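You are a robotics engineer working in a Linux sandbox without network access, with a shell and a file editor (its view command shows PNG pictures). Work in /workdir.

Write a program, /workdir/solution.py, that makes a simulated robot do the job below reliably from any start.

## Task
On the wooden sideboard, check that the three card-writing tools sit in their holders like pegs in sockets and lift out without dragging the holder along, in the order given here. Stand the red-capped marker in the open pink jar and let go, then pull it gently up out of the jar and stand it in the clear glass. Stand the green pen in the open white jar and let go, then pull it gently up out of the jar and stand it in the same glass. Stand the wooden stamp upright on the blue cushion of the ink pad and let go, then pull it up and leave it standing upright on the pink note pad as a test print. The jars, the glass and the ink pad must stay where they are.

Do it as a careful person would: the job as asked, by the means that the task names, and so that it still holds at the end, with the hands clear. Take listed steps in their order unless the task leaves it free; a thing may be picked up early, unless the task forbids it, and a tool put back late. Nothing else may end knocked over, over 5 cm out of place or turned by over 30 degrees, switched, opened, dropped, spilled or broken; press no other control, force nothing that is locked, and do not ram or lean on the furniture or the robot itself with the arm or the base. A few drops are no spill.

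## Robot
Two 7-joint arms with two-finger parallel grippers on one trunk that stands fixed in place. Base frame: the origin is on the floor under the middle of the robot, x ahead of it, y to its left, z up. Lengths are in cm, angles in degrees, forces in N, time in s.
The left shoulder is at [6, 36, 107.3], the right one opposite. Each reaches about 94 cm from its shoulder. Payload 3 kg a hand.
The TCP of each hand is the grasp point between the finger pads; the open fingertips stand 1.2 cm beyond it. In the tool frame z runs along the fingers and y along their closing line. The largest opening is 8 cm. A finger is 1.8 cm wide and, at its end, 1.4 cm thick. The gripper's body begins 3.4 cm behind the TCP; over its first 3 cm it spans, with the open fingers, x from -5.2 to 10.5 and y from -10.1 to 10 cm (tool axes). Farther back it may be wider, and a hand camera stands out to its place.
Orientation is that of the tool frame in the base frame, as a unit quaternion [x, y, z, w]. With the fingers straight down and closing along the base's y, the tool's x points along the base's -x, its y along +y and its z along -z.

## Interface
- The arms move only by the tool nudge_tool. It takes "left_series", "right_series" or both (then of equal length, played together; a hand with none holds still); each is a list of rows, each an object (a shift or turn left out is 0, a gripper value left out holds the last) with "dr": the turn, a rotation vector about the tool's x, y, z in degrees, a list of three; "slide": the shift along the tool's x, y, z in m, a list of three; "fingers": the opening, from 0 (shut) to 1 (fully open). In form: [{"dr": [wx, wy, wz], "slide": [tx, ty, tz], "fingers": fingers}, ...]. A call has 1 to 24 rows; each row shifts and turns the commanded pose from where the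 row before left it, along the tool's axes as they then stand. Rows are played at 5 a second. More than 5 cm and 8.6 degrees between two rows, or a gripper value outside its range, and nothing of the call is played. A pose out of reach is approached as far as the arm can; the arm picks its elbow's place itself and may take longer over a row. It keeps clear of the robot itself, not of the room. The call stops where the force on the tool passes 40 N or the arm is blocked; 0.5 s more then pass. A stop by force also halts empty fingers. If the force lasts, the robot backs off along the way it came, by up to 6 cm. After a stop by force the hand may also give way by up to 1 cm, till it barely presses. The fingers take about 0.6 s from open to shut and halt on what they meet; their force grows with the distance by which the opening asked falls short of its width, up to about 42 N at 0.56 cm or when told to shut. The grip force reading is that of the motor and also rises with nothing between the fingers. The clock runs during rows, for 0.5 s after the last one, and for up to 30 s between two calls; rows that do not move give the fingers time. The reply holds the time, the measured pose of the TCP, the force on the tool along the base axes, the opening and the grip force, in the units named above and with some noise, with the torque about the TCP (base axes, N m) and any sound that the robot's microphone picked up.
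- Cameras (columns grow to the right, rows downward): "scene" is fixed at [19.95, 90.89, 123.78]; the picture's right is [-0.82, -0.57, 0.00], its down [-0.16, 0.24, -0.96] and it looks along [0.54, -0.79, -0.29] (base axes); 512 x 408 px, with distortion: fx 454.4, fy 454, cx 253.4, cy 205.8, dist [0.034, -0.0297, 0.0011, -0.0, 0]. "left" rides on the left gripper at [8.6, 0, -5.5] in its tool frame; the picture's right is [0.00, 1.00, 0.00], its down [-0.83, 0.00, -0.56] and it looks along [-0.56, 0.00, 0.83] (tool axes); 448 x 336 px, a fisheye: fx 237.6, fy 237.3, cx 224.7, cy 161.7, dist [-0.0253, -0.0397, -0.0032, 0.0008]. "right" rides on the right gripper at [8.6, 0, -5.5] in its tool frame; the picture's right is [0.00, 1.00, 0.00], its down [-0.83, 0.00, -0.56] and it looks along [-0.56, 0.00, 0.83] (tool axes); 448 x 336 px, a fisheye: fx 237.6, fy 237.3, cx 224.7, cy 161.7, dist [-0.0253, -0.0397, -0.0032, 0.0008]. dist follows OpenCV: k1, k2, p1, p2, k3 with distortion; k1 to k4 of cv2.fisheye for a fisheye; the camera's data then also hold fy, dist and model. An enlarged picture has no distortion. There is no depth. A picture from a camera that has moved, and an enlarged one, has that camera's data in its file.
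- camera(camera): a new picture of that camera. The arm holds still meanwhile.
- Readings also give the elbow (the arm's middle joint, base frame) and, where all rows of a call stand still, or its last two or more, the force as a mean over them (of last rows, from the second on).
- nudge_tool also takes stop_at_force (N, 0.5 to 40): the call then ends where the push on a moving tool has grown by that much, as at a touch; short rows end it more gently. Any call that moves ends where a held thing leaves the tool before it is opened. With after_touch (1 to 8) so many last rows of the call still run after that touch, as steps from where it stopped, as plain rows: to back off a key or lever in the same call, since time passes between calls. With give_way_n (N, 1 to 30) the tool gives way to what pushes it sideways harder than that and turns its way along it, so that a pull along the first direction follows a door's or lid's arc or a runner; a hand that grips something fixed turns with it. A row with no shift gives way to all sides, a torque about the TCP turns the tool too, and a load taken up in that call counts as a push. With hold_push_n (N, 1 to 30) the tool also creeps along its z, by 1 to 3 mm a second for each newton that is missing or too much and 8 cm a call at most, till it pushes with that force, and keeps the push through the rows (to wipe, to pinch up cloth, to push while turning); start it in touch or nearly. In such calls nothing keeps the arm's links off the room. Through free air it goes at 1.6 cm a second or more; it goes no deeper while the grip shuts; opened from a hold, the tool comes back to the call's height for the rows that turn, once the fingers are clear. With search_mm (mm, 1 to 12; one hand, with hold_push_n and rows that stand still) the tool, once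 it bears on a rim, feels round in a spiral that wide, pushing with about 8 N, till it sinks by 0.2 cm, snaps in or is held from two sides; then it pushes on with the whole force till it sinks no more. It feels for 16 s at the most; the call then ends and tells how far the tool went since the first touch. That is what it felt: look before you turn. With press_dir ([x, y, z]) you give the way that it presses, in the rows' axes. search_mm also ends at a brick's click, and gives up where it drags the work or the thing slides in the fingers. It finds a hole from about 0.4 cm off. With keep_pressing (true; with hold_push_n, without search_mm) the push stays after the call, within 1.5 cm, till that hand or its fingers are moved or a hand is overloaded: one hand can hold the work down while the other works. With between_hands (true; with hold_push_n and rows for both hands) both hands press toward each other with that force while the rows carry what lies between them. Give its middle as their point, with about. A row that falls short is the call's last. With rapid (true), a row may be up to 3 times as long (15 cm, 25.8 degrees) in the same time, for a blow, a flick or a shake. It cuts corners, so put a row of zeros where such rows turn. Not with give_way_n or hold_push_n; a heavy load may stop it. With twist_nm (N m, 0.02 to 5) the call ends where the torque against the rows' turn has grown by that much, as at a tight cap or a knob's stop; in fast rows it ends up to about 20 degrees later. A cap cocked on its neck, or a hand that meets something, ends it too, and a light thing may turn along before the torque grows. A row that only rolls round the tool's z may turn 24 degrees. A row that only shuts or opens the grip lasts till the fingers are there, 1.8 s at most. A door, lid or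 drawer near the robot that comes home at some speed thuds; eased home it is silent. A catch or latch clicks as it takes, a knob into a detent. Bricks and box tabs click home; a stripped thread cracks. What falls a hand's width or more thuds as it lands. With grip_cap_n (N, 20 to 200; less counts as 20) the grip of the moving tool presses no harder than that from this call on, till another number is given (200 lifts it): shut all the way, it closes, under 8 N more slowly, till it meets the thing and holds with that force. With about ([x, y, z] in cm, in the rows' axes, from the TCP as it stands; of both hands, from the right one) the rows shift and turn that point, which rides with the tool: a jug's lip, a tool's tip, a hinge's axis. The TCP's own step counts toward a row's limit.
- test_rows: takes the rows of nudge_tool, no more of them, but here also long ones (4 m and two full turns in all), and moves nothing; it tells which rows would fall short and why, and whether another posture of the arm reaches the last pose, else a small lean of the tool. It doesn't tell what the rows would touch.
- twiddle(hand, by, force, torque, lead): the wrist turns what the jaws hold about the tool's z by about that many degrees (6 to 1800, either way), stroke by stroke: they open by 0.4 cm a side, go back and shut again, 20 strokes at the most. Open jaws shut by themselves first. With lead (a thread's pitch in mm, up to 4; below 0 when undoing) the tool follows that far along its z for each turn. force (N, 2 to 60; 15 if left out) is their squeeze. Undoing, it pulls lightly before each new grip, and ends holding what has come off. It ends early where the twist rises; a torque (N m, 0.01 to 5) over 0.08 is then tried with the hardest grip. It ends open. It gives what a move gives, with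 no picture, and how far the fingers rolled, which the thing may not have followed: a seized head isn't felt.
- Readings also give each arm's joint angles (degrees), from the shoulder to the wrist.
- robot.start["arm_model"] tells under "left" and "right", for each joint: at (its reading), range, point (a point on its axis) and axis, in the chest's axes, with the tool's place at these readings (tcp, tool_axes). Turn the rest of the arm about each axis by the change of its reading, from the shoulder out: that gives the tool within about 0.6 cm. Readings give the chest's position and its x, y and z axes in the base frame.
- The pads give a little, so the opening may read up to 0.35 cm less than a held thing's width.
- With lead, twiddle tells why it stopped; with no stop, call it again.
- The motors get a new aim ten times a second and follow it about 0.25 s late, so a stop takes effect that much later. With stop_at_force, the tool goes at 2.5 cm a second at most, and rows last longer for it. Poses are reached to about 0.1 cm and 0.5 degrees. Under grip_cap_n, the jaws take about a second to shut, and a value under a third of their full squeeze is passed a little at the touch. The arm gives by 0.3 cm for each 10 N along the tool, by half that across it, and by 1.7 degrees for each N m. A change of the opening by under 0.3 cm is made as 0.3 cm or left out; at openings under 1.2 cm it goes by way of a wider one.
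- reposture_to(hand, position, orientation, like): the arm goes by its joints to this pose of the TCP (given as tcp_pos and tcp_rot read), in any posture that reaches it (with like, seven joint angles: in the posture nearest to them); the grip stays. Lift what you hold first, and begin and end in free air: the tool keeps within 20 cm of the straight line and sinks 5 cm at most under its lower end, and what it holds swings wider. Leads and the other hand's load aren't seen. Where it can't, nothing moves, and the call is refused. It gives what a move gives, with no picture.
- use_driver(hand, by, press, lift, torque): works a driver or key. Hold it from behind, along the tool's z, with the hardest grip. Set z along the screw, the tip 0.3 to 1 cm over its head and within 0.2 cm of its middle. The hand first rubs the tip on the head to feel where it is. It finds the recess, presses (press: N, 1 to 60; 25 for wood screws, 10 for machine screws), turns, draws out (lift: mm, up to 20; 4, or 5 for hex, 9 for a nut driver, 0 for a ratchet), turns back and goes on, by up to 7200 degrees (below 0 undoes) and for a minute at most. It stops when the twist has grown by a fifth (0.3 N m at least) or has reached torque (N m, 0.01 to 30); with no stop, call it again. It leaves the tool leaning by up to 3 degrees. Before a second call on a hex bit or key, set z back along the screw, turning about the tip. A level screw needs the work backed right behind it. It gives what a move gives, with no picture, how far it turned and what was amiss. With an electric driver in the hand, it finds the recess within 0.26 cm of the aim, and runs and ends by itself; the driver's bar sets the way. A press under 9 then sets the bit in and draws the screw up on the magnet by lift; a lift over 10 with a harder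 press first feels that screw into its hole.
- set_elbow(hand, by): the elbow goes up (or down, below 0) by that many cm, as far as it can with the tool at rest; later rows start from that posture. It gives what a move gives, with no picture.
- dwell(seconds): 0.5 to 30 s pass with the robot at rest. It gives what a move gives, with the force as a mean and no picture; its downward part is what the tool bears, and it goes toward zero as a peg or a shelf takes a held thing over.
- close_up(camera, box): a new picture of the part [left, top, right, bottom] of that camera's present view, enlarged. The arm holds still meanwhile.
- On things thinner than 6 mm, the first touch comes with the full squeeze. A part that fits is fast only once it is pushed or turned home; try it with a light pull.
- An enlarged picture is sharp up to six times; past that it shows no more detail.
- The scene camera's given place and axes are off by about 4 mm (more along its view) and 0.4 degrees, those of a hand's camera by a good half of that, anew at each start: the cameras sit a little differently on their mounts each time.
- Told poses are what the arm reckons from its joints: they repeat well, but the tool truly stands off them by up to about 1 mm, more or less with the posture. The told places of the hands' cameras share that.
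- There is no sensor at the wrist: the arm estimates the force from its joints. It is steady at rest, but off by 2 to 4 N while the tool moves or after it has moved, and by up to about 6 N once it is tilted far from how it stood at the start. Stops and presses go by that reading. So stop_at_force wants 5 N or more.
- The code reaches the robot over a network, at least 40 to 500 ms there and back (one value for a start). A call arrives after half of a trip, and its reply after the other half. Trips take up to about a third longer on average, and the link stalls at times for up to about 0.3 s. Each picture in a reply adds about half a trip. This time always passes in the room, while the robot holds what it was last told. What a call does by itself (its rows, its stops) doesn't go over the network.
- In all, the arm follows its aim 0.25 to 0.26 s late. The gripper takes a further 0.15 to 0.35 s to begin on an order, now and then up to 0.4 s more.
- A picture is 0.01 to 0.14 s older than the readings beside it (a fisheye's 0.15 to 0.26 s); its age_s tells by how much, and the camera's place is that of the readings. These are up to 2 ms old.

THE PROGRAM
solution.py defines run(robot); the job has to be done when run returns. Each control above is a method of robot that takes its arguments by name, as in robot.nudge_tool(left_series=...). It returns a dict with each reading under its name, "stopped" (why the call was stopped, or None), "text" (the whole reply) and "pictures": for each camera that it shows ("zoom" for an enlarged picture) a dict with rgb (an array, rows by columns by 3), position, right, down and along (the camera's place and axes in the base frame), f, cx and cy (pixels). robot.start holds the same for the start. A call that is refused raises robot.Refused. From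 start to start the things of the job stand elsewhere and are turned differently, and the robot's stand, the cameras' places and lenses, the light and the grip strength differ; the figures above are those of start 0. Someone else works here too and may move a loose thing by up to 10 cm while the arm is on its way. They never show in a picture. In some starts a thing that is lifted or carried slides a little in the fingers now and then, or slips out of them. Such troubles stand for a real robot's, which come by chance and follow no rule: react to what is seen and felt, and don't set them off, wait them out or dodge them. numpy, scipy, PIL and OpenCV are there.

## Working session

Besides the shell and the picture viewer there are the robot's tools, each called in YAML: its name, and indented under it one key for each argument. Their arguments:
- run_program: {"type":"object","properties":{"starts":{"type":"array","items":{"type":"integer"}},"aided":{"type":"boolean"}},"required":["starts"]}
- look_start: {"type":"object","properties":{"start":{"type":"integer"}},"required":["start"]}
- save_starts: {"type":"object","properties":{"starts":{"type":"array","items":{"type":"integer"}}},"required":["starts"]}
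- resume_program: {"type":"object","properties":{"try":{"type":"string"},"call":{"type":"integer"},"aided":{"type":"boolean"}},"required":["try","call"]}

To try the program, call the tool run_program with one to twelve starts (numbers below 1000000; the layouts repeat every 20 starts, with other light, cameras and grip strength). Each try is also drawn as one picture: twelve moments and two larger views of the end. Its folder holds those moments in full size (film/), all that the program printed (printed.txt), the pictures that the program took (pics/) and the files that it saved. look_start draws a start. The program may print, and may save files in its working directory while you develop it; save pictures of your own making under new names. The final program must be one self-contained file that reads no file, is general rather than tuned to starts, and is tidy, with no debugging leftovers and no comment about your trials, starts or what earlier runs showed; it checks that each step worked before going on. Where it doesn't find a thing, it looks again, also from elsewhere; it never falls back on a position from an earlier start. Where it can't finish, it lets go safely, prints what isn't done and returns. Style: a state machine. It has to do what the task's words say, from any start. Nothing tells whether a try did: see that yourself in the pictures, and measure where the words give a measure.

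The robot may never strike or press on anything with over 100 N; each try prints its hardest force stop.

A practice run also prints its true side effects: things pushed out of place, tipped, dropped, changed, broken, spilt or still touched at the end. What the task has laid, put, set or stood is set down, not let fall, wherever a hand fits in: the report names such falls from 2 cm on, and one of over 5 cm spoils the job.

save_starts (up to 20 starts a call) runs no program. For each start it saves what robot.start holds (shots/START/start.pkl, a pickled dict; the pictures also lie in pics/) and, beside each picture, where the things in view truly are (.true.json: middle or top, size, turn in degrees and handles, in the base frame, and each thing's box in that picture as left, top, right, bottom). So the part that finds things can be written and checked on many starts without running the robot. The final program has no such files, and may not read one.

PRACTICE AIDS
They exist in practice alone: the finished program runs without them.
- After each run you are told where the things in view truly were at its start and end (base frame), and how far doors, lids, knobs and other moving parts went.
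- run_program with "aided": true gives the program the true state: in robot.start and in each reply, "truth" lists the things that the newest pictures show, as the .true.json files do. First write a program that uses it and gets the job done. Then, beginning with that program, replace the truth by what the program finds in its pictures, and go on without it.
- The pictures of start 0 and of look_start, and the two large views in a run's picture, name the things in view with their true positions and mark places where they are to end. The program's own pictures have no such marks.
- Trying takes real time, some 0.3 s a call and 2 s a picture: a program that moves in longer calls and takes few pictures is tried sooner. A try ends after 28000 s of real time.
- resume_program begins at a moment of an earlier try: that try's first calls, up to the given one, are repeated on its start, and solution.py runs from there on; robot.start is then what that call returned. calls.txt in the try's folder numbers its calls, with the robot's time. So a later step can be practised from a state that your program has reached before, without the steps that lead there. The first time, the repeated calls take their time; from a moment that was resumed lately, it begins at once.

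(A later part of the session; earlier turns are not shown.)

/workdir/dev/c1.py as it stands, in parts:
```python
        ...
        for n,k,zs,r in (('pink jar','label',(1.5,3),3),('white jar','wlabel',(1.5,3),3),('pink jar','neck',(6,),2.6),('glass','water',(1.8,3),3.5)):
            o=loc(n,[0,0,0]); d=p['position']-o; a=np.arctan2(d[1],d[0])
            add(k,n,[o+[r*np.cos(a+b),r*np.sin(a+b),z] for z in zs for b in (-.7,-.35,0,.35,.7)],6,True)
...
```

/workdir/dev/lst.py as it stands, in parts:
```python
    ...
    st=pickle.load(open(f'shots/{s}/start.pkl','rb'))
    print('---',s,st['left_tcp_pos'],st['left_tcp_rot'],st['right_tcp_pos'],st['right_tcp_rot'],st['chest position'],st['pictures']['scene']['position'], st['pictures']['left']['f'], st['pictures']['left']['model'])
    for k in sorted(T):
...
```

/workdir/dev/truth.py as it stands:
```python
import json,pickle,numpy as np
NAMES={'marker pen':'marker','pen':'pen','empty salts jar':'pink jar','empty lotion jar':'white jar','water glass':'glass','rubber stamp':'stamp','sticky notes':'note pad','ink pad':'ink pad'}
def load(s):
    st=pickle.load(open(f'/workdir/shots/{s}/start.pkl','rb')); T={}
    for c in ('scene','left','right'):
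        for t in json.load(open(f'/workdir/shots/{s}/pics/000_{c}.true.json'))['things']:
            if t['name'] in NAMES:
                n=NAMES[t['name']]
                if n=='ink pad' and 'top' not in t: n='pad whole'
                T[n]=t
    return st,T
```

View /workdir/dev/t.png

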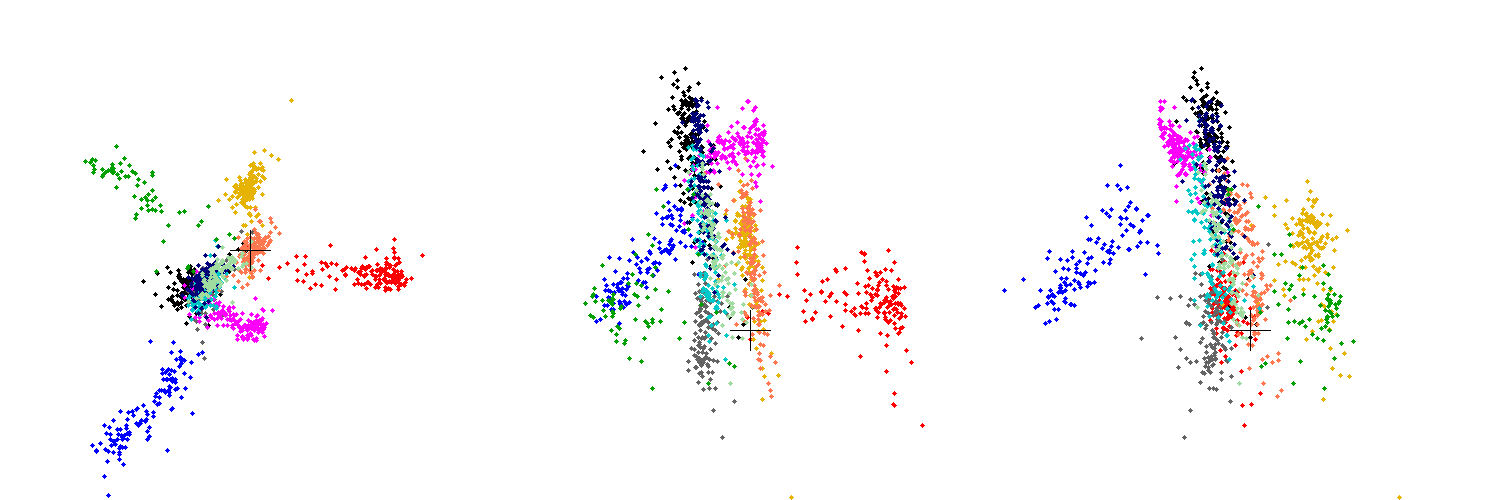

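```bash
mkdir -p /workdir/src && cd /workdir && cat > src/1_geometry.py <<'E'
"""Tries a marker, a pen and a stamp in their holders on a sideboard.

Each tool is set into its first holder, let go, looked at, pulled out again and left in its
second one. Things are found by fitting their outlines to the camera pictures; grips and paths
are chosen with a model of the arms and of all that stands on the sideboard.

Lengths are in cm and angles in degrees. Poses are 4 x 4 matrices in the base frame, and most
functions take whole stacks of them.
"""
import enum
import itertools
from dataclasses import dataclass, field

import cv2
import numpy as np
from scipy.spatial.transform import Rotation

# ---------------------------------------------------------------------------------- geometry

X, Y, Z = np.eye(3)


def norm(v):
    return np.linalg.norm(v, axis=-1)


def unit(v):
    return v / (norm(v)[..., None] + 1e-12)


def ramp(value, low, high):
    return np.clip((value - low) / (high - low), 0, 1)


def compass(degrees):
    """Level unit vectors with these bearings."""
    a = np.radians(degrees)
    return np.stack([np.cos(a), np.sin(a), 0 * a], -1)


def pose(position=(0, 0, 0), rotation=np.eye(3)):
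    position = np.asarray(position, float)
    out = np.zeros(np.broadcast_shapes(position.shape[:-1], rotation.shape[:-2]) + (4, 4))
    out[..., :3, :3], out[..., :3, 3], out[..., 3, 3] = rotation, position, 1
    return out


def rotation(vector):
    """Rotation matrices for rotation vectors."""
    vector = np.asarray(vector, float)
    matrices = Rotation.from_rotvec(vector.reshape(-1, 3), degrees=True).as_matrix()
    return matrices.reshape(vector.shape + (3,))


def rotation_vector(matrix):
    vectors = Rotation.from_matrix(matrix.reshape(-1, 3, 3)).as_rotvec(degrees=True)
    return vectors.reshape(matrix.shape[:-1])


def turn(axis, degrees):
    return pose(rotation=rotation(np.asarray(degrees, float)[..., None] * axis))


def aimed(position, direction):
    """Poses whose z is swung from the vertical to this direction by the shortest way."""
    direction = unit(direction)
    angle = np.degrees(np.arccos(np.clip(direction[..., 2:], -1, 1)))
    return pose(position, rotation(unit(np.cross(Z, direction) + 1e-9 * X) * angle))


def origin(poses):
    return poses[..., :3, 3]


def axis_of(poses):
    return poses[..., :3, 2]


def shifted(poses, by):
    return pose(origin(poses) + by, poses[..., :3, :3])


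def inverse(poses):
    back = poses[..., :3, :3].swapaxes(-1, -2)
    return pose(-(back @ poses[..., :3, 3:])[..., 0], back)


def carry(poses, points):
    """Points (..., m, 3) given in the frames of the poses, in the base frame."""
    return points @ poses[..., :3, :3].swapaxes(-1, -2) + poses[..., None, :3, 3]


def blend(start, end, fractions):
    """Poses on the straight way from start to end."""
    fractions = np.asarray(fractions, float)[:, None]
    swing = rotation_vector(end[:3, :3] @ start[:3, :3].T)
    return pose(origin(start) + fractions * (origin(end) - origin(start)),
                rotation(fractions * swing) @ start[:3, :3])


def apart(a, b):
    """The distance and the angle between two poses."""
    swing = rotation_vector(a[..., :3, :3] @ b[..., :3, :3].swapaxes(-1, -2))
    return norm(origin(a) - origin(b)), norm(swing)


def grid(*ranges):
    """All combinations of the values, as one array for each range."""
    return [g.ravel() for g in np.meshgrid(*ranges, indexing="ij")]


E
cat > src/2_models.py <<'E'
# -------------------------------------------------------------------------------- the things

COLOURS = ("red", "white", "green", "dark", "blue", "pink", "wood", "grey", "any")


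def edge(colour, point, normal=(0, 0, 0), side=0.0, face=0.0, far=0.0, low=0.0, depth=9.0):
    """One sample of an outline, with the colour that lies inside it, up to the given depth.

    The outline of a solid depends on where it is seen from. So the point is moved across the
    view by side and toward the camera by face; where its normal faces the camera it is moved
    away by far and down the axis by low, and otherwise the opposite way.
    """
    return [*point, *normal, side, face, far, low, depth, COLOURS.index(colour)]


def flanks(colour, bottom, top, radius, top_radius=None, step=0.5):
    """Both sides of a cylinder or cone about z."""
    count = max(1, round((top - bottom) / step))
    fractions = (np.arange(count) + 0.5) / count
    radii = radius + fractions * ((top_radius or radius) - radius)
    return [edge(colour, Z * (bottom + f * (top - bottom)), side=sign * r, depth=r)
            for f, r in zip(fractions, radii) for sign in (-1, 1)]


def band(colour, height, outward, radius, depth=2.0):
    """Where a colour ends along a cylinder."""
    return [edge(colour, Z * height, Z * outward, face=radius, depth=depth)] * 3


def end_face(colour, height, outward, radius, depth=2.0):
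    return [edge(colour, Z * height, Z * outward, far=radius, depth=depth)] * 3


def ring(colour, height, radius, count=36):
    return [edge(colour, radius * d + Z * height, d) for d in compass(np.arange(count) * 360 / count)]


def slab(colour, centre, half_x, half_y, half_z=0.0, step=0.8):
    """The outline of a box; with no thickness, that of its top."""
    samples = []
    for normal, reach, along, half in ((X, half_x, Y, half_y), (Y, half_y, X, half_x)):
        for offset in np.linspace(0.4 - half, half - 0.4, round(2 * half / step)):
            samples += [edge(colour, centre + sign * reach * normal + offset * along, sign * normal,
                             low=half_z, depth=reach) for sign in (-1, 1)]
    return samples


@dataclass
class Model:
    """The looks and the shape of a thing, in a frame whose z runs along its axis."""
    outline: list
    key: tuple                # a colour, and a point of the thing that has it
    cylinders: list           # radius, bottom, top
    boxes: list = ()          # centre, half sizes
    symmetry: float = 0       # the turn after which it looks the same on the table; 0 for any
    resting: np.ndarray = field(default_factory=pose)   # its pose when it rests on the origin
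    floor: float = 0.0        # holders: the height at which a tool stands in or on it,
    mouth: float = 0.0        # the inner radius at the rim
    bore: float = 0.0         # and that at the floor

    def __post_init__(self):
        self.outline = np.array(self.outline, float)

    @property
    def radius(self):
        return self.cylinders[0][0]

    @property
    def bottom(self):
        return self.cylinders[0][1]

    @property
    def top(self):
        return self.cylinders[0][2]

    def balls(self):
        """Balls (x, y, z, radius) that fill the thing out."""
        balls = [[0, 0, z, r] for r, low, high in self.cylinders
                 for z in np.linspace(low + r, high - r, 2 + int((high - low) / 1.2))]
        for centre, half in self.boxes:
            r = half[2]
            xs, ys = grid(*(np.linspace(r - h, h - r, 1 + int(h / r)) for h in half[:2]))
            balls += [[centre[0] + x, centre[1] + y, centre[2], r] for x, y in zip(xs, ys)]
        return np.array(balls, float)

    def distance(self, points):
        """The signed distance from the thing of points in its own frame."""
        radial = np.hypot(points[..., 0], points[..., 1])
        excess = [np.stack([radial - r, np.abs(points[..., 2] - (low + high) / 2) - (high - low) / 2], -1)
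                  for r, low, high in self.cylinders]
        excess += [np.abs(points - centre) - half for centre, half in self.boxes]
        return np.min([norm(np.maximum(e, 0)) + np.minimum(e.max(-1), 0) for e in excess], 0)


JAR = Model(
    ring("white", 6.9, 2.58) + ring("any", 6.9, 2.3) + flanks("white", 4.8, 6.8, 3.0, 2.58, 0.25)
    + flanks("any", 0.4, 4.8, 3.0),
    ("white", Z * 5.6), [(3.0, 0, 6.9)], floor=0.3, mouth=2.3, bore=2.7)
MODELS = {
    "marker": Model(
        flanks("red", -6.7, -6.0, 0.85) + flanks("white", -5.8, 1.7, 0.87) + flanks("red", 2.3, 6.6, 0.9)
        + end_face("red", -6.75, -1, 0.7, 0.4) + end_face("red", 6.75, 1, 0.75)
        + band("white", -5.95, -1, 0.87) + band("white", 1.87, 1, 0.87) + band("red", 2.12, -1, 0.9),
        ("red", Z * 4.4), [(0.9, -6.75, 6.75)], symmetry=360, resting=aimed(Z * 0.9, X)),
    "pen": Model(
        flanks("green", -6.0, 2.2, 0.5) + flanks("dark", 2.4, 5.4, 0.5) + flanks("any", 5.6, 6.6, 0.3, 0.15)
        + end_face("green", -6.2, -1, 0.3) + band("green", 2.3, 1, 0.5) + band("dark", 5.5, 1, 0.4),
        ("green", Z * -3.0), [(0.5, -7.1, 7.1)], symmetry=360, resting=aimed(Z * 0.5, X)),
    "stamp": Model(
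        slab("wood", Z * 1.2, 3.1, 1.45, 0.9, 0.5) + flanks("wood", 4.4, 6.0, 0.9, 1.42, 0.3)
        + flanks("wood", 6.0, 7.2, 1.42, 1.15, 0.3) + end_face("wood", 7.3, 1, 1.1),
        ("wood", Z * 6.2), [(1.42, 0, 7.7)], [(Z * 1.05, (3.1, 1.45, 1.05))], symmetry=180),
    "pink jar": JAR,
    "white jar": JAR,
    "glass": Model(
        ring("any", 9.2, 3.97) + ring("any", 9.2, 3.72) + flanks("grey", 1.2, 4.5, 3.45, 3.65, 0.25)
        + flanks("any", 4.5, 9.0, 3.75, 3.97) + end_face("grey", 1.2, -1, 3.3) * 2,
        ("grey", Z * 2.8), [(4.0, 0, 9.2)], floor=1.2, mouth=3.7, bore=3.2),
    "ink pad": Model(
        slab("blue", Z * 1.4, 4.85, 2.95) + slab("dark", (0, 7.2, 0.4), 5.3, 3.4, step=1.6),
        ("blue", Z * 1.4), [], [(Z * 0.8, (5.5, 3.6, 0.8)), (np.array([0, 7.2, 0.4]), (5.5, 3.6, 0.4))],
        symmetry=360, floor=1.4),
    "note pad": Model(
        slab("pink", Z * 1.0, 3.8, 3.8), ("pink", Z * 1.0), [], [(Z * 0.5, (3.8, 3.8, 0.5))],
        symmetry=90, floor=1.0),
}


@dataclass
class Sideboard:
    """The top of the sideboard. Its frame lies on the back edge, with x toward the wall."""
    frame: np.ndarray
    ends: tuple = (-150.0, 150.0)
    HEIGHT = 82.0
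    DEPTH = 44.4
    WALL = 2.5

    @property
    def height(self):
        return self.frame[2, 3]

    def local(self, points):
        return (points - origin(self.frame)) @ self.frame[:3, :3]

    def inset(self, points):
        """How far inside the edges of the top the points lie, seen from above."""
        x, y, _ = np.moveaxis(self.local(points), -1, 0)
        return np.min([-x, x + self.DEPTH, y - self.ends[0], self.ends[1] - y], 0)

    def spots(self, step):
        x, y = grid(np.arange(-self.DEPTH, 0, step), np.arange(*self.ends, step))
        return carry(self.frame, np.stack([x, y, 0 * x], -1))


E
cat > src/3_arm.py <<'E'
# ---------------------------------------------------------------------------------- the arms

PAD = 0.3            # the middle of the finger pads, beyond the TCP
FINGERTIPS = np.array([[x, y, 1.2] for x in (-0.9, 0.9) for y in (-1, 1)])
PALM = np.array(
    [[x, y, -4.3, 0.9] for x in (-1.0, 1.0) for y in np.linspace(-9.2, 9.2, 13)]
    + [[0, y, z, r] for z, r in ((-6.4, 2.5), (-8.6, 2.9)) for y in np.linspace(-7.6, 7.6, 7)]
    + [[-4.3, y, z, 1.1] for y in (-1.6, 0, 1.6) for z in (-5.2, -7.6)]
    + [[9.3, 0, -6.6, 2.1], [6.8, 0, -7.9, 1.0], [4.8, 0, -8.9, 1.0]]
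    + [[0, 0, -13, 4.8], [0, 6.3, -12.7, 3.2], [0, -7, -11.5, 2.5], [0, 0, -18, 4.8], [0, 0, -23, 4.8]])
CAMERA = pose([8.6, 0, -5.5], rotation(Y * -34.2))


def hand_balls(opening):
    """Balls (x, y, z, radius) that fill out the hand, in the tool frame."""
    finger = np.array([[x, y, z, 0.55] for x in (-0.35, 0.35) for y in (0.55, 0.9) for z in (0.65, -0.3)]
                      + [[0, 1.4, -1.4, 0.9], [0, 1.8, -2.6, 1.0]]) + [0, opening / 2, 0, 0]
    return np.vstack([finger, finger * [1, -1, 1, 1], PALM])


def carry_balls(poses, balls):
    centres = carry(poses, balls[:, :3])
    return np.concatenate([centres, np.broadcast_to(balls[:, 3:], centres.shape[:-1] + (1,))], -1)


class Arm:
    """The kinematics of one arm, for stacks of joint angles."""

    def __init__(self, name, start):
        model = start["arm_model"][name]
        chest, axes = np.array(start["chest position"]), np.array(start["chest axes"])
        self.name = name
        self.at = np.array(model["at"])
        self.low, self.high = np.array(model["range"]).T
        self.axes = unit(np.array(model["axis"]) @ axes)
        self.points = chest + np.array(model["point"]) @ axes
        tool_axes = Rotation.from_matrix((np.array(model["tool_axes"]) @ axes).T).as_matrix()
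        self.tool = pose(chest + np.array(model["tcp"]) @ axes, tool_axes)
        self.shoulder = self.points[0]
        self.crosses = np.cross(np.eye(3), self.axes[:, None])

    def chain(self, joints):
        """The tool poses, and the joints' points and axes."""
        angles = np.radians(joints - self.at)[..., None, None]
        turned, shift = np.eye(3), np.zeros(joints.shape[:-1] + (3,))
        points, axes = [], []
        for i, k in enumerate(self.crosses):
            a = angles[..., i, :, :]
            points.append(turned @ self.points[i] + shift)
            turned = turned @ (np.eye(3) + np.sin(a) * k + (1 - np.cos(a)) * (k @ k))
            axes.append(turned @ self.axes[i])
            shift = points[-1] - turned @ self.points[i]
        return pose(shift, turned) @ self.tool, np.stack(points, -2), np.stack(axes, -2)

    def balls(self, joints):
        """Balls that fill out the arm from the upper arm to the wrist."""
        _, points, axes = self.chain(joints)
        shoulder, upper, elbow, wrist, hub = (points[..., i, :] for i in (1, 2, 3, 4, 6))
        back = axes[..., 4, :] * np.sign(self.axes[4] @ (self.points[3] - self.points[4]))
        side = axes[..., 5, :]
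        parts = [((shoulder + upper) / 2, 7), (upper, 6.5), (elbow + 4 * side, 6.5), (elbow - 4 * side, 6.5)]
        parts += [(wrist + d * back, 5.6) for d in (22, 29, 36)]
        parts += [(wrist + d * back + s * side, r) for d, s, r in
                  ((0, 0, 5.2), (0, 4, 5), (0, 8, 5), (7, 7.5, 4), (14, 6, 4.2))]
        return np.stack([np.concatenate([c, np.full(c.shape[:-1] + (1,), r)], -1) for c, r in parts], -2)

    def follow(self, goals, joints, rounds=12, relax=0.0):
        """The joint angles for the goals, from near the given ones, and which goals are met.

        With relax the spare freedom is used to come to an easy, elbow-up posture.
        """
        easy = np.array([0, 0, 1, 0, 1, 0, 0])
        for left in range(rounds, -1, -1):
            tool, points, axes = self.chain(joints)
            swing = rotation_vector(goals[:, :3, :3] @ tool[:, :3, :3].swapaxes(1, 2))
            error = np.hstack([(origin(goals) - origin(tool)) / 25, np.radians(swing)])
            if left == 0:
                return joints, (norm(error[:, :3]) < 0.1 / 25) & (norm(swing) < 0.5)
            jacobian = np.concatenate([np.cross(axes, origin(tool)[:, None] - points) / 25, axes], -1)
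            strain = ramp(joints, self.high - 35, self.high) - ramp(-joints, -self.low - 35, -self.low)
            drift = -(relax if left > 4 else 0) * (easy * np.radians(joints) * 0.4 + strain)
            error *= np.minimum(1, 0.6 / (norm(error)[:, None] + 1e-9))
            error -= np.einsum("nji,nj->ni", jacobian, drift)
            square = jacobian.swapaxes(1, 2) @ jacobian + 0.002 * np.eye(6)
            step = (jacobian @ np.linalg.solve(square, error[..., None]))[..., 0] + drift
            joints = np.clip(joints + np.degrees(step), self.low + 3, self.high - 3)

    def solve(self, goals):
        """Easy joint angles for the goals, and which goals are met."""
        wrist = origin(goals) - 21 * axis_of(goals) - self.shoulder
        stretch = ramp(norm(wrist), 40, 80)
        joints = np.zeros((len(goals), 7))
        joints[:, 0] = np.degrees(np.arctan2(wrist[:, 1], wrist[:, 0])) * np.sign(self.axes[0, 2])
        joints[:, 1], joints[:, 3], joints[:, 5] = 60 * stretch - 5, 140 - 85 * stretch, 45
        tool, _, axes = self.chain(joints)
        wanted = rotation(np.degrees(np.cross(axis_of(goals), axis_of(tool)))) @ goals[:, :3, :3]
        roll = (rotation_vector(wanted @ tool[:, :3, :3].swapaxes(1, 2)) * axes[:, 6]).sum(1)
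        middle = (self.low[6] + self.high[6]) / 2
        joints[:, 6] = np.clip((roll - middle + 180) % 360 + middle - 180, self.low[6], self.high[6])
        return self.follow(goals, joints, rounds=22, relax=0.3)

    def slack(self, joints):
        """How far the postures are from the joints' limits and from a stretched elbow."""
        room = np.minimum(joints - self.low, self.high - joints).min(-1)
        return np.minimum(room, joints[..., 3] - 24)


E
cat > src/4_vision.py <<'E'
# ------------------------------------------------------------------------------------ vision

RANDOM = np.random.default_rng(0)


class View:
    """A picture, its camera, and how strongly each pixel shows each of the COLOURS.

    Colours are judged against the wood around them, which cancels the light and the colour cast.
    """

    def __init__(self, picture, robot_balls):
        self.picture = picture
        self.eye = np.array(picture["position"], float)
        self.axes = np.array([picture["right"], picture["down"], picture["along"]], float)
        self.rgb = np.asarray(picture["rgb"], np.float32)
        self.rows, self.columns = self.rgb.shape[:2]
        self.logs = np.log(cv2.GaussianBlur(self.rgb, (0, 0), 0.7) + 4)
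        self.clear = self.unblocked(robot_balls)
        self.maps = None

    def project(self, points):
        local = (points - self.eye) @ self.axes.T
        x, y, z = local[..., 0], local[..., 1], local[..., 2]
        k, radius = self.picture.get("dist"), np.hypot(x, y) + 1e-9
        if self.picture.get("model") == "fisheye":
            t = np.arctan2(radius, z)
            scale = t * np.polyval([k[3], k[2], k[1], k[0], 1], t * t) / radius
            x, y, ahead = x * scale, y * scale, t < 1.03
        else:
            ahead = z > 0.6 * radius
            x, y = x / np.maximum(z, 1e-3), y / np.maximum(z, 1e-3)
            if k is not None:
                r2 = x * x + y * y
                scale = np.polyval([k[4], k[1], k[0], 1], r2)
                x, y = (x * scale + 2 * k[2] * x * y + k[3] * (r2 + 2 * x * x),
                        y * scale + 2 * k[3] * x * y + k[2] * (r2 + 2 * y * y))
        f = self.picture["f"]
        pixels = np.stack([self.picture["cx"] + f * x, self.picture["cy"] + self.picture.get("fy", f) * y], -1)
        return np.where(ahead[..., None], pixels, -1e4).astype(np.float32)

    def unblocked(self, balls):
        """1 where the robot itself doesn't hide the view."""
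        mask = np.ones((self.rows, self.columns), np.float32)
        distances = norm(balls[:, :3] - self.eye)
        for pixel, radius, distance in zip(self.project(balls[:, :3]), balls[:, 3], distances):
            if distance > radius + 4.5 and pixel[0] > -1e4:
                size = self.picture["f"] * (radius * 1.1 + 0.25) / np.sqrt(distance ** 2 - radius ** 2)
                cv2.circle(mask, (int(pixel[0]), int(pixel[1])), int(size), 0, -1)
        return mask

    @staticmethod
    def pick(image, pixels):
        flat = pixels.reshape(-1, 2)
        block = np.resize(flat, (len(flat) // 1024 + 1, 1024, 2))
        values = cv2.remap(image, block, None, cv2.INTER_LINEAR)
        return values.reshape(-1, *image.shape[2:])[:len(flat)].reshape(pixels.shape[:-1] + image.shape[2:])

    def sees(self, pixels):
        return self.pick(self.clear, pixels) > 0.99

    def shows(self, colour, pixels):
        """How strongly the pixels show the colours with these indices."""
        return self.pick(self.maps, pixels + np.multiply.outer(colour, [0, self.rows]).astype(np.float32))

    @staticmethod
    def tones(logs):
        """Lightness, redness and yellowness."""
        return logs.mean(-1), logs[..., 0] - logs[..., 1], logs[..., 1] - logs[..., 2]

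    def classify(self, table_spots):
        pixels = self.project(table_spots)
        wood = self.pick(self.logs, pixels[self.sees(pixels)]) if self.sees(pixels).sum() > 30 \
            else self.logs.reshape(-1, 3)
        _, red, yellow = self.tones(wood)
        likely = (red > 0.13) & (red < 0.5) & (yellow > 0.02) & (yellow < 0.4)
        wood = np.median(wood[likely] if likely.sum() > 15 else wood, 0)
        small = cv2.resize(self.logs - wood, None, fx=0.25, fy=0.25, interpolation=cv2.INTER_AREA)
        light, red, yellow = self.tones(small)
        bare = ((np.abs(light) < 0.35) & (np.abs(red) < 0.07) & (np.abs(yellow) < 0.07)).astype(np.float32)
        local = cv2.GaussianBlur(small * bare[..., None], (0, 0), 9)
        local /= cv2.GaussianBlur(bare, (0, 0), 9)[..., None] + 0.02
        light, red, yellow = self.tones(self.logs - wood - cv2.resize(local, (self.columns, self.rows)))
        neutral = ramp(-red, 0.05, 0.14) * ramp(red, -0.5, -0.38) * ramp(-yellow, -0.08, 0) * ramp(yellow, -0.4, -0.28)
        burnt = ramp(self.rgb[..., 0], 225, 245)
        maps = {
            "red": ramp(red, 0.12, 0.38),
            "white": np.maximum(neutral, burnt * ramp(-yellow, -0.05, 0.03)) * ramp(light, 0.05, 0.45),
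            "green": ramp(-red, 0.15, 0.35) * ramp(yellow, -0.04, 0.1) * ramp(-yellow, -0.6, -0.45),
            "dark": neutral * ramp(-light, -0.45, -0.15),
            "blue": ramp(-red, 0.15, 0.3) * ramp(-yellow, 0.22, 0.36),
            "pink": np.maximum(ramp(-yellow, 0.06, 0.15) * ramp(red, -0.22, -0.12), burnt) * ramp(light, 0.2, 0.5),
            "wood": ramp(yellow, 0.05, 0.14) * ramp(red, -0.2, -0.1) * ramp(light, -0.5, -0.15),
            "grey": neutral * ramp(light, -0.5, -0.1),
            "any": 0 * light,
        }
        self.maps = np.vstack([maps[colour] for colour in COLOURS]).astype(np.float32)
        return self

    def match(self, outline, poses, spread):
        """For each pose and outline sample: its colour contrast, its edge strength, and if it is seen."""
        point, normal = outline[:, :3], outline[:, 3:6]
        side, face, far, low, depth = (outline[:, i, None] for i in range(6, 11))
        colour = outline[:, 11]
        eye = carry(inverse(poses), self.eye[None])
        facing = unit(eye * [1, 1, 0])
        across = np.cross(Z, facing)
        front = np.sign(((eye - point) * normal).sum(-1, keepdims=True))
        point = point + side * across + (face - front * far) * facing - front * low * Z
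        normal = normal + np.sign(side) * across
        inner = self.project(carry(poses, point - np.minimum(spread, depth) * normal))
        outer = self.project(carry(poses, point + spread * normal))
        contrast = self.shows(colour, inner) - self.shows(colour, outer)
        step = norm(self.pick(self.logs, inner) - self.pick(self.logs, outer))
        return contrast, step / (step + 0.3), self.sees(inner) & self.sees(outer)


def agreement(views, outline, poses, spread):
    """How well the outline at each pose agrees with the views: in colour, in edges, and how much is seen."""
    coloured = outline[:, 11] != COLOURS.index("any")
    contrast, edges, seen = (np.array(part) for part in zip(*(v.match(outline, poses, spread) for v in views)))
    weight = seen * coloured
    colour = (contrast * weight).sum((0, 2)) / np.maximum(weight.sum((0, 2)), 0.6 * coloured.sum())
    edges = (edges * seen).sum((0, 2)) / np.maximum(seen.sum((0, 2)), 0.6 * len(outline))
    return colour, edges, seen.sum((0, 2)) / len(outline)


def fit(views, outline, guess, about, freedom, finest=0.12, penalty=None):
    """The pose near the guess that agrees best with the views, by the cross-entropy method.

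    freedom holds the likely shifts along and turns about the axes of the frame about.
    """
    freedom = np.asarray(freedom, float)
    mean, scatter = np.zeros(6), np.eye(6)

    def moved(steps):
        steps = steps * freedom
        return about @ pose(steps[..., :3], rotation(steps[..., 3:])) @ inverse(about) @ guess

    for spread in np.geomspace(max(finest, min(1.0, 0.7 * freedom[:3].max())), finest, 11).tolist() + [finest] * 3:
        steps = mean + RANDOM.standard_normal((240, 6)) @ scatter.T
        poses = moved(steps)
        colour, edges, _ = agreement(views, outline, poses, spread)
        score = colour + 0.7 * edges - 0.004 * (steps ** 2 * (freedom > 0)).sum(1)
        best = steps[np.argsort((penalty(poses) if penalty else 0) - score)[:24]]
        spreadness = 0.7 * np.cov(best.T) + 0.3 * scatter @ scatter.T
        mean, scatter = best.mean(0), np.linalg.cholesky(spreadness + 1e-6 * np.eye(6))
    return moved(mean)


def candidates(views, model, board, count, resting=None):
    """The likeliest poses of a thing on the sideboard, best first, each with its score."""
    resting = model.resting if resting is None else resting
    colour, point = COLOURS.index(model.key[0]), carry(resting, model.key[1][None])[0]
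    spots = board.spots(0.6)
    pixels = [view.project(spots + Z * point[2]) for view in views]
    seen = np.array([view.sees(p) for view, p in zip(views, pixels)])
    shown = np.array([view.shows(colour, p) for view, p in zip(views, pixels)])
    hint = (shown * seen).sum(0) / np.maximum(seen.sum(0), 1)
    spots = spots[np.argsort(-hint)[:min(2500, max(1, (hint > 0.25).sum()))]]
    turns = turn(Z, np.arange(0, model.symmetry or 1, 12)) @ pose(-point * [1, 1, 0]) @ resting
    poses = (pose(spots)[:, None] @ turns).reshape(-1, 4, 4)
    sparse = model.outline[::1 + len(model.outline) // 30 * 2 // 2 | 1]
    scores = np.concatenate([sum(w * part for w, part in zip((1, 0.3), agreement(views, sparse, block, 0.7)))
                             for block in np.array_split(poses, 1 + len(poses) // 4000)])
    found = []
    while len(found) < count and scores.max() > 0.05:
        guess = poses[scores.argmax()]
        best = fit(views, model.outline, guess, pose(origin(guess)), [0.7, 0.7, 0, 0, 0, 8 * bool(model.symmetry)], 0.4)
        contrast, edges, _ = agreement(views, model.outline, best[None], 0.6)
        found.append((float(contrast[0] + 0.3 * edges[0]), best))
        scores[norm(origin(poses) - origin(guess)) < 4.5] = 0
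    return sorted(found, key=lambda pair: -pair[0])


def find_sideboard(views):
    """Finds the back edge, where the top's wood gives way to the dark panelling, and then the ends."""
    def drop(points, outward):
        total, count = 0, 0
        for view in views:
            inner, outer = (view.project(points + d * outward) for d in (-1.2, 1.2))
            seen = view.sees(inner) & view.sees(outer)
            inside, outside = view.pick(view.logs, inner), view.pick(view.logs, outer)
            wooden = ramp(view.tones(inside)[1], 0.1, 0.18)
            total = total + (seen * wooden * np.clip(inside[..., 0] - outside[..., 0], -0.4, 0.4)).sum(-1)
            count = count + seen.sum(-1)
        return total, count

    def best_line(bearings, distances):
        bearings, distances = grid(bearings, distances)
        normal, along = compass(bearings)[:, None], compass(bearings + 90)[:, None]
        points = normal * distances[:, None, None] + along * np.arange(-120, 120, 4.0)[:, None] + Z * Sideboard.HEIGHT
        total, count = drop(points, normal)
        best = np.argmax(total / (count + 30))
        return bearings[best], distances[best]

    bearing, distance = best_line(np.arange(-70, 71, 1.5), np.arange(65, 125, 1.0))
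    bearing, distance = best_line(bearing + np.arange(-2, 2.1, 0.25), distance + np.arange(-2, 2.1, 0.25))
    frame = turn(Z, bearing) @ pose([distance, 0, Sideboard.HEIGHT])
    offsets = np.arange(-150, 150, 0.5)
    x, y = np.meshgrid(np.arange(-Sideboard.DEPTH + 12, -1, 1.5), offsets)
    lines = carry(frame, np.stack([x, y, 0 * x], -1))
    ends = []
    for sign in (-1, 1):
        total, count = drop(lines, sign * frame[:3, 1])
        strength = total / (count + 15)
        ends.append(offsets[strength.argmax()] if strength.max() > 0.17 else sign * 150.0)
    return Sideboard(frame, tuple(ends))


E
cat > dev/lib.py <<'E'
import glob,sys,types
sys.path.insert(0,'/workdir/dev')
def source(): return ''.join(open(f).read() for f in sorted(glob.glob('/workdir/src/*.py')))
open('/workdir/dev/sol.py','w').write(source())
from sol import *
import truth, pickle, time
def tool_of(r,h): return pose(r[h+'_tcp_pos'],Rotation.from_quat(r[h+'_tcp_rot']).as_matrix())
def robot_balls(st,r=None):
    r=r or st
    return np.vstack([b for h in ('left','right') for b in (Arm(h,st).balls(np.array(r[h+'_joint angles'])),carry_balls(tool_of(r,h),hand_balls(r[h+'_grip_width'])))])
E
cat > dev/v1.py <<'E'
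from lib import *
ims=[]
for s in range(60):
    st,T=truth.load(s); t=time.time()
    V=[View(p,robot_balls(st)) for p in st['pictures'].values()]
    b=find_sideboard(V)
    print(s,'%.1f %.1f'%(np.degrees(np.arctan2(b.frame[1,0],b.frame[0,0])),norm(origin(b.frame)[:2])),[float(e) for e in b.ends],end=' | ' if s%4<3 else '\n')
    if s in (10,2,17):
        for v in V[:1+(s==10)]:
            im=v.rgb[...,::-1].copy(); im[...,1]+=60*(1-v.clear); ims.append(cv2.resize(im.clip(0,255).astype('u1'),(400,320)))
print(time.time()-t)
cv2.imwrite('/workdir/dev/t.png',np.hstack(ims))
E
cd dev && python3 v1.py
```

```text
0 0.2 97.0 [-150.0, 57.0] | 1 0.0 95.5 [-90.0, 58.0] | 2 -0.8 97.5 [-150.0, 55.0] | 3 0.0 96.5 [-150.0, 58.5]
4 0.0 97.5 [-102.0, 53.0] | 5 0.0 96.5 [-97.5, -65.5] | 6 0.0 101.2 [-150.0, 53.0] | 7 0.0 97.0 [-106.0, 52.5]
8 0.0 97.0 [-150.0, 53.5] | 9 0.5 96.0 [-150.0, -63.0] | 10 45.0 96.5 [-105.5, -72.0] | 11 0.0 96.5 [-101.0, 52.5]
12 0.0 96.5 [-150.0, -67.0] | 13 -44.0 102.3 [-150.0, 46.0] | 14 0.0 96.5 [-98.0, 54.0] | 15 0.0 97.5 [-150.0, 58.5]
16 0.0 96.5 [-99.0, 53.0] | 17 0.0 96.2 [-104.5, 53.5] | 18 0.2 96.2 [-150.0, 58.0] | 19 0.0 97.0 [-150.0, 53.5]
20 0.0 96.2 [-101.5, 57.5] | 21 0.2 96.2 [-150.0, 58.0] | 22 0.0 96.2 [-106.0, 53.5] | 23 -0.2 96.0 [-150.0, 59.0]
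24 -0.2 96.8 [-150.0, 53.5] | 25 0.8 97.0 [-101.5, 52.0] | 26 0.0 101.5 [-98.5, 52.5] | 27 -0.2 96.5 [-150.0, 53.0]
28 0.0 97.2 [-150.0, -66.5] | 29 -0.5 95.7 [-92.5, 59.0] | 30 44.8 97.5 [-150.0, 47.5] | 31 -0.2 96.5 [-150.0, 54.0]
32 -0.2 96.2 [-150.0, -66.0] | 33 -45.2 102.2 [-150.0, 49.0] | 34 0.0 96.2 [-150.0, 53.0] | 35 -0.5 97.0 [-150.0, -60.5]
36 0.0 96.5 [-150.0, 53.5] | 37 0.0 97.0 [-150.0, 54.0] | 38 0.5 96.5 [-150.0, 56.5] | 39 0.0 96.2 [-99.5, 53.5]
40 0.2 96.8 [-95.0, 58.0] | 41 0.0 96.8 [-97.5, 58.0] | 42 0.0 96.8 [-150.0, -66.5] | 43 0.0 97.0 [-150.0, 58.0]
44 -0.5 96.5 [-150.0, 54.5] | 45 -0.2 97.5 [-100.5, 53.0] | 46 0.0 102.0 [-150.0, 52.5] | 47 0.0 97.2 [-99.5, 54.0]
48 -0.2 96.2 [-150.0, 53.5] | 49 0.0 96.8 [-150.0, 57.5] | 50 45.2 96.5 [-150.0, 48.0] | 51 -0.8 96.3 [-98.5, -65.0]
52 0.2 97.2 [-105.5, -70.0] | 53 -45.8 101.0 [-97.5, 49.0] | 54 -0.2 96.0 [-150.0, 53.5] | 55 0.2 97.0 [-150.0, 58.5]
56 0.2 97.0 [-150.0, 52.0] | 57 0.0 97.0 [-150.0, 53.5] | 58 0.2 96.5 [-150.0, 58.0] | 59 -0.2 96.5 [-150.0, 52.5]
0.39033961296081543
```

View /workdir/dev/t.png

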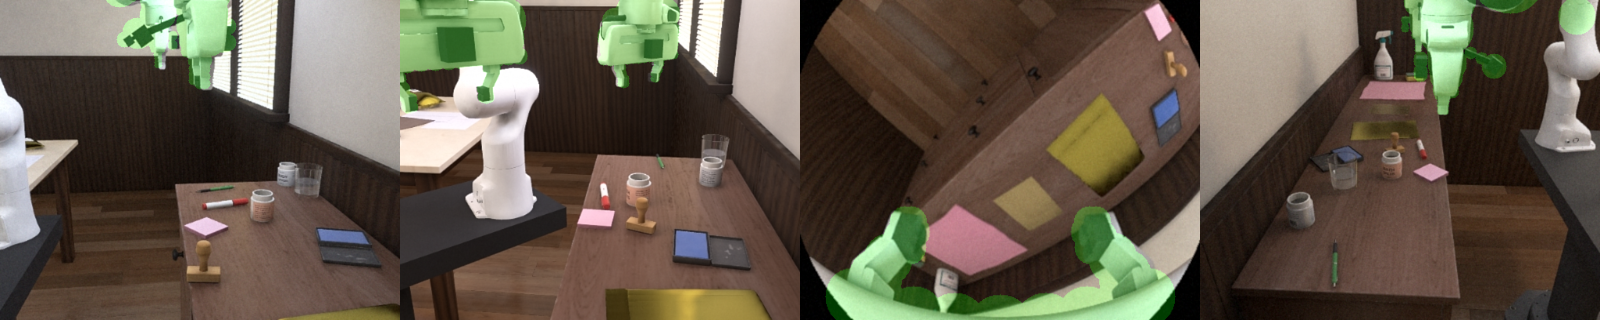

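```bash
cd /workdir && python3 - <<'E'
import re
s=open('src/4_vision.py').read()
s=s.replace("(radius * 1.1 + 0.25)","(radius * 1.1 + 0.4)")
s=s.replace("def drop(points, outward):","def drop(points, outward, spread):").replace("for d in (-1.2, 1.2))","for d in (-spread, spread))")
s=s.replace("""            wooden = ramp(view.tones(inside)[1], 0.1, 0.18)
""","""            _, red, yellow = view.tones(inside)
            wooden = ramp(red, 0.1, 0.18) * ramp(yellow, 0, 0.06)
""")
s=s.replace("def best_line(bearings, distances):","def best_line(bearings, distances, spread):").replace("drop(points, normal)","drop(points, normal, spread)")
s=s.replace("np.arange(65, 125, 1.0))","np.arange(65, 125, 1.0), 1.2)").replace("distance + np.arange(-2, 2.1, 0.25))","distance + np.arange(-2, 2.1, 0.25), 0.4)")
s=s.replace("drop(lines, sign * frame[:3, 1])","drop(lines, sign * frame[:3, 1], 0.8)")
s=s.replace("sparse = model.outline[::1 + len(model.outline) // 30 * 2 // 2 | 1]","sparse = model.outline[::3]")
open('src/4_vision.py','w').write(s)
E
cat > dev/v2.py <<'E'
from lib import *
def tpos(T,n):
    t=T[n]; return np.array(t.get('centre',t.get('top')))[:2],t['yaw']
def yaw_of(n,P):
    d=axis_of(P) if n in('marker','pen') else P[:3,0]
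    return np.degrees(np.arctan2(d[1],d[0]))
def one(s):
    st,T=truth.load(s); t=time.time()
    V=[View(p,robot_balls(st)) for p in st['pictures'].values()]
    b=find_sideboard(V); sp=b.spots(2.0)
    for v in V: v.classify(sp)
    out='%2d %5.1f %5.1f %4d %4d'%(s,np.degrees(np.arctan2(b.frame[1,0],b.frame[0,0])),norm(origin(b.frame)[:2]),*b.ends)
    for n in ('marker','pen','stamp','ink pad','note pad','pink jar','white jar','glass'):
        if n!='white jar': C=candidates(V,MODELS[n],b,4 if n in('glass','pink jar') else 2)
        p,y=tpos(T,n); d=[norm(origin(P)[:2]-p) for sc,P in C]
        if not C or min(d)>2.5: out+=' |%s MISS %s'%(n[:3],['%.2f'%c[0] for c in C][:1]); continue
        i=int(np.argmin(d)); sym=MODELS[n].symmetry or 1e-6; dy=(yaw_of(n,C[i][1])-y+sym/2)%sym-sym/2
        oth=[c[0] for c,dd in zip(C,d) if dd>2.5 and not ('jar' in n and min(norm(origin(c[1])[:2]-tpos(T,j)[0]) for j in('pink jar','white jar'))<2.5)]
        out+=' |%s %.2f/%.2f %.1f'%(n[:3],C[i][0],max(oth+[0]),d[i])+(' %d°'%dy if abs(dy)>8 else '')
    return out+' %.0fs'%(time.time()-t)
if __name__=='__main__':
    from multiprocessing import Pool
    cv2.setNumThreads(1)
    for o in Pool(2).imap(one,range(int(sys.argv[1]),int(sys.argv[2]))): print(o,flush=True)
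E
cd dev && export OMP_NUM_THREADS=1 OPENBLAS_NUM_THREADS=1 && python3 v2.py 0 20
```

```text
 0   0.0  96.5 -150   57 |mar 1.16/0.47 0.2 |pen 0.95/0.77 0.2 |sta 0.90/0.32 0.0 |ink 0.77/0.31 0.2 |not 1.04/0.48 0.1 |pin 0.78/0.49 0.3 |whi 0.86/0.49 0.1 |gla 1.09/0.90 0.5 10s
 1   0.0  97.0 -150   58 |mar 0.84/0.36 0.2 |pen 0.99/0.89 0.3 |sta 0.78/0.37 0.3 |ink 0.59/0.00 0.2 |not 0.85/0.53 0.3 |pin 0.74/0.52 0.3 |whi 0.78/0.52 0.4 |gla 0.99/0.93 0.8 10s
 2  -0.8  97.0 -150   54 |mar 1.15/0.55 0.4 |pen 0.90/0.77 0.5 |sta 0.86/0.35 0.4 |ink 0.78/0.32 0.9 |not 1.09/0.60 0.5 |pin 0.75/0.35 0.6 |whi 0.75/0.35 0.5 |gla 0.96/0.74 0.8 9s
 3   0.2  96.5 -150   58 |mar 1.15/0.82 0.5 |pen 1.02/0.79 0.2 |sta 0.92/0.31 0.4 |ink 0.70/0.00 0.7 |not 1.09/0.60 0.3 |pin 0.78/0.42 0.6 |whi 0.81/0.42 0.5 |gla 1.08/0.75 0.3 7s
 4   0.0  97.0 -150   53 |mar 1.11/0.46 0.2 |pen MISS ['0.73'] |sta 0.68/0.34 0.3 |ink 0.62/0.00 0.6 |not 0.98/0.49 0.3 |pin 0.72/0.50 0.4 |whi 0.76/0.50 0.5 |gla 1.03/0.82 0.2 7s
 5   0.0  97.0 -150   53 |mar 0.85/0.36 0.4 |pen 0.76/0.82 0.4 |sta 0.72/0.27 0.1 |ink 0.71/0.32 0.9 |not 1.01/0.35 0.3 |pin 0.80/0.50 1.5 |whi 0.59/0.50 0.9 |gla 0.91/0.75 0.2 9s
 6   0.2 101.5 -150   52 |mar 1.10/0.45 0.5 |pen 0.98/0.85 0.8 |sta 0.85/0.39 0.5 |ink 0.88/0.32 0.1 |not 1.19/0.61 0.6 |pin 0.84/0.45 0.8 |whi 0.82/0.45 0.5 |gla 1.03/0.84 0.2 6s
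 7  -0.2  96.8 -150   53 |mar 1.06/0.43 0.3 |pen 1.12/0.69 0.1 |sta 0.66/0.37 0.5 |ink 0.64/0.28 0.5 |not 0.94/0.52 0.4 |pin 0.67/0.47 0.2 |whi 0.79/0.47 0.1 |gla 1.05/0.87 0.2 8s
 8   0.8  96.5 -150   52 |mar 1.10/0.50 0.3 |pen 0.99/0.78 0.2 |sta 0.96/0.00 0.3 |ink 0.85/0.00 0.2 |not 0.97/0.52 0.3 |pin 0.86/0.57 0.2 |whi 0.82/0.57 0.4 |gla 1.03/0.93 0.2 7s
 9   0.2  96.8 -150  150 |mar 1.01/0.45 0.2 |pen 0.49/0.44 0.2 |sta 0.72/0.44 0.6 |ink 0.65/0.31 1.1 |not 0.89/0.62 0.4 |pin 0.67/0.55 0.2 |whi 0.61/0.55 0.2 |gla 1.00/0.95 0.4 6s
10  45.2  96.5 -150  150 |mar 1.03/0.63 0.5 |pen 0.78/0.62 1.0 |sta 0.81/0.41 0.6 |ink 0.65/0.00 0.8 |not 0.93/0.57 0.6 |pin 0.70/0.60 0.5 |whi 0.61/0.60 0.3 |gla 1.00/0.88 0.8 7s
11   0.0  97.0 -150   52 |mar 1.17/0.48 0.3 |pen MISS ['0.77'] |sta 0.91/0.35 0.3 |ink 0.88/0.36 0.6 |not 1.21/0.55 0.2 |pin 0.80/0.45 0.4 |whi 0.75/0.45 0.2 |gla 0.94/0.87 0.5 7s
12   0.0  96.8 -150   52 |mar 1.03/0.78 0.2 |pen 0.97/0.81 0.3 |sta 0.83/0.31 0.3 |ink 0.79/0.31 0.4 |not 1.16/0.59 0.2 |pin 0.72/0.38 0.2 |whi 0.69/0.38 0.1 |gla 1.03/0.72 0.5 6s
13 -44.0 102.5 -150   46 |mar 1.13/0.45 0.5 |pen 0.80/0.75 0.6 |sta 0.74/0.35 0.8 |ink 0.58/0.29 0.8 |not 0.99/0.47 0.5 |pin 0.77/0.52 0.4 |whi 0.82/0.52 0.7 |gla 1.15/0.86 0.9 6s
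14   0.0  97.0 -150   53 |mar 1.04/0.42 0.1 |pen 1.01/0.93 0.5 |sta 0.82/0.30 0.0 |ink 0.68/0.00 0.3 |not 0.89/0.47 0.3 |pin 0.75/0.48 0.1 |whi 0.82/0.48 0.2 |gla 1.01/0.76 0.3 7s
15   0.2  97.5 -150   58 |mar 1.04/0.38 0.3 |pen 0.63/0.62 0.4 |sta 0.82/0.35 0.1 |ink 0.78/0.00 0.1 |not 1.05/0.53 0.3 |pin 0.71/0.47 0.2 |whi 0.73/0.47 0.8 |gla 1.06/0.91 0.9 6s
16  -0.2  96.5 -150   54 |mar 1.07/0.48 0.4 |pen 0.93/0.72 0.1 |sta 0.72/0.33 0.2 |ink 0.76/0.36 0.7 |not 0.89/0.46 0.4 |pin 0.63/0.47 0.3 |whi 0.68/0.47 0.3 |gla 1.04/0.87 0.2 6s
17   0.0  96.8 -150   53 |mar 1.00/0.00 0.4 |pen 0.93/0.69 0.3 |sta 0.78/0.34 0.2 |ink 0.73/0.00 0.5 |not 0.95/0.51 0.1 |pin 0.77/0.45 0.1 |whi 0.88/0.45 0.3 |gla 1.11/0.86 0.2 6s
18   0.2  96.5 -150   58 |mar 0.75/0.40 0.3 |pen MISS ['0.70'] |sta 0.70/0.00 0.3 |ink 0.56/0.32 0.7 |not 0.91/0.45 0.1 |pin 0.58/0.44 0.2 |whi 0.57/0.44 0.2 |gla 0.83/0.76 0.3 7s
19  -0.5  96.7 -150   53 |mar 1.10/0.49 0.5 |pen 0.97/0.78 0.3 |sta 0.89/0.37 0.6 |ink 0.82/0.31 0.4 |not 1.04/0.62 0.4 |pin 0.76/0.52 0.3 |whi 0.74/0.52 0.2 |gla 1.16/1.00 0.5 6s
```

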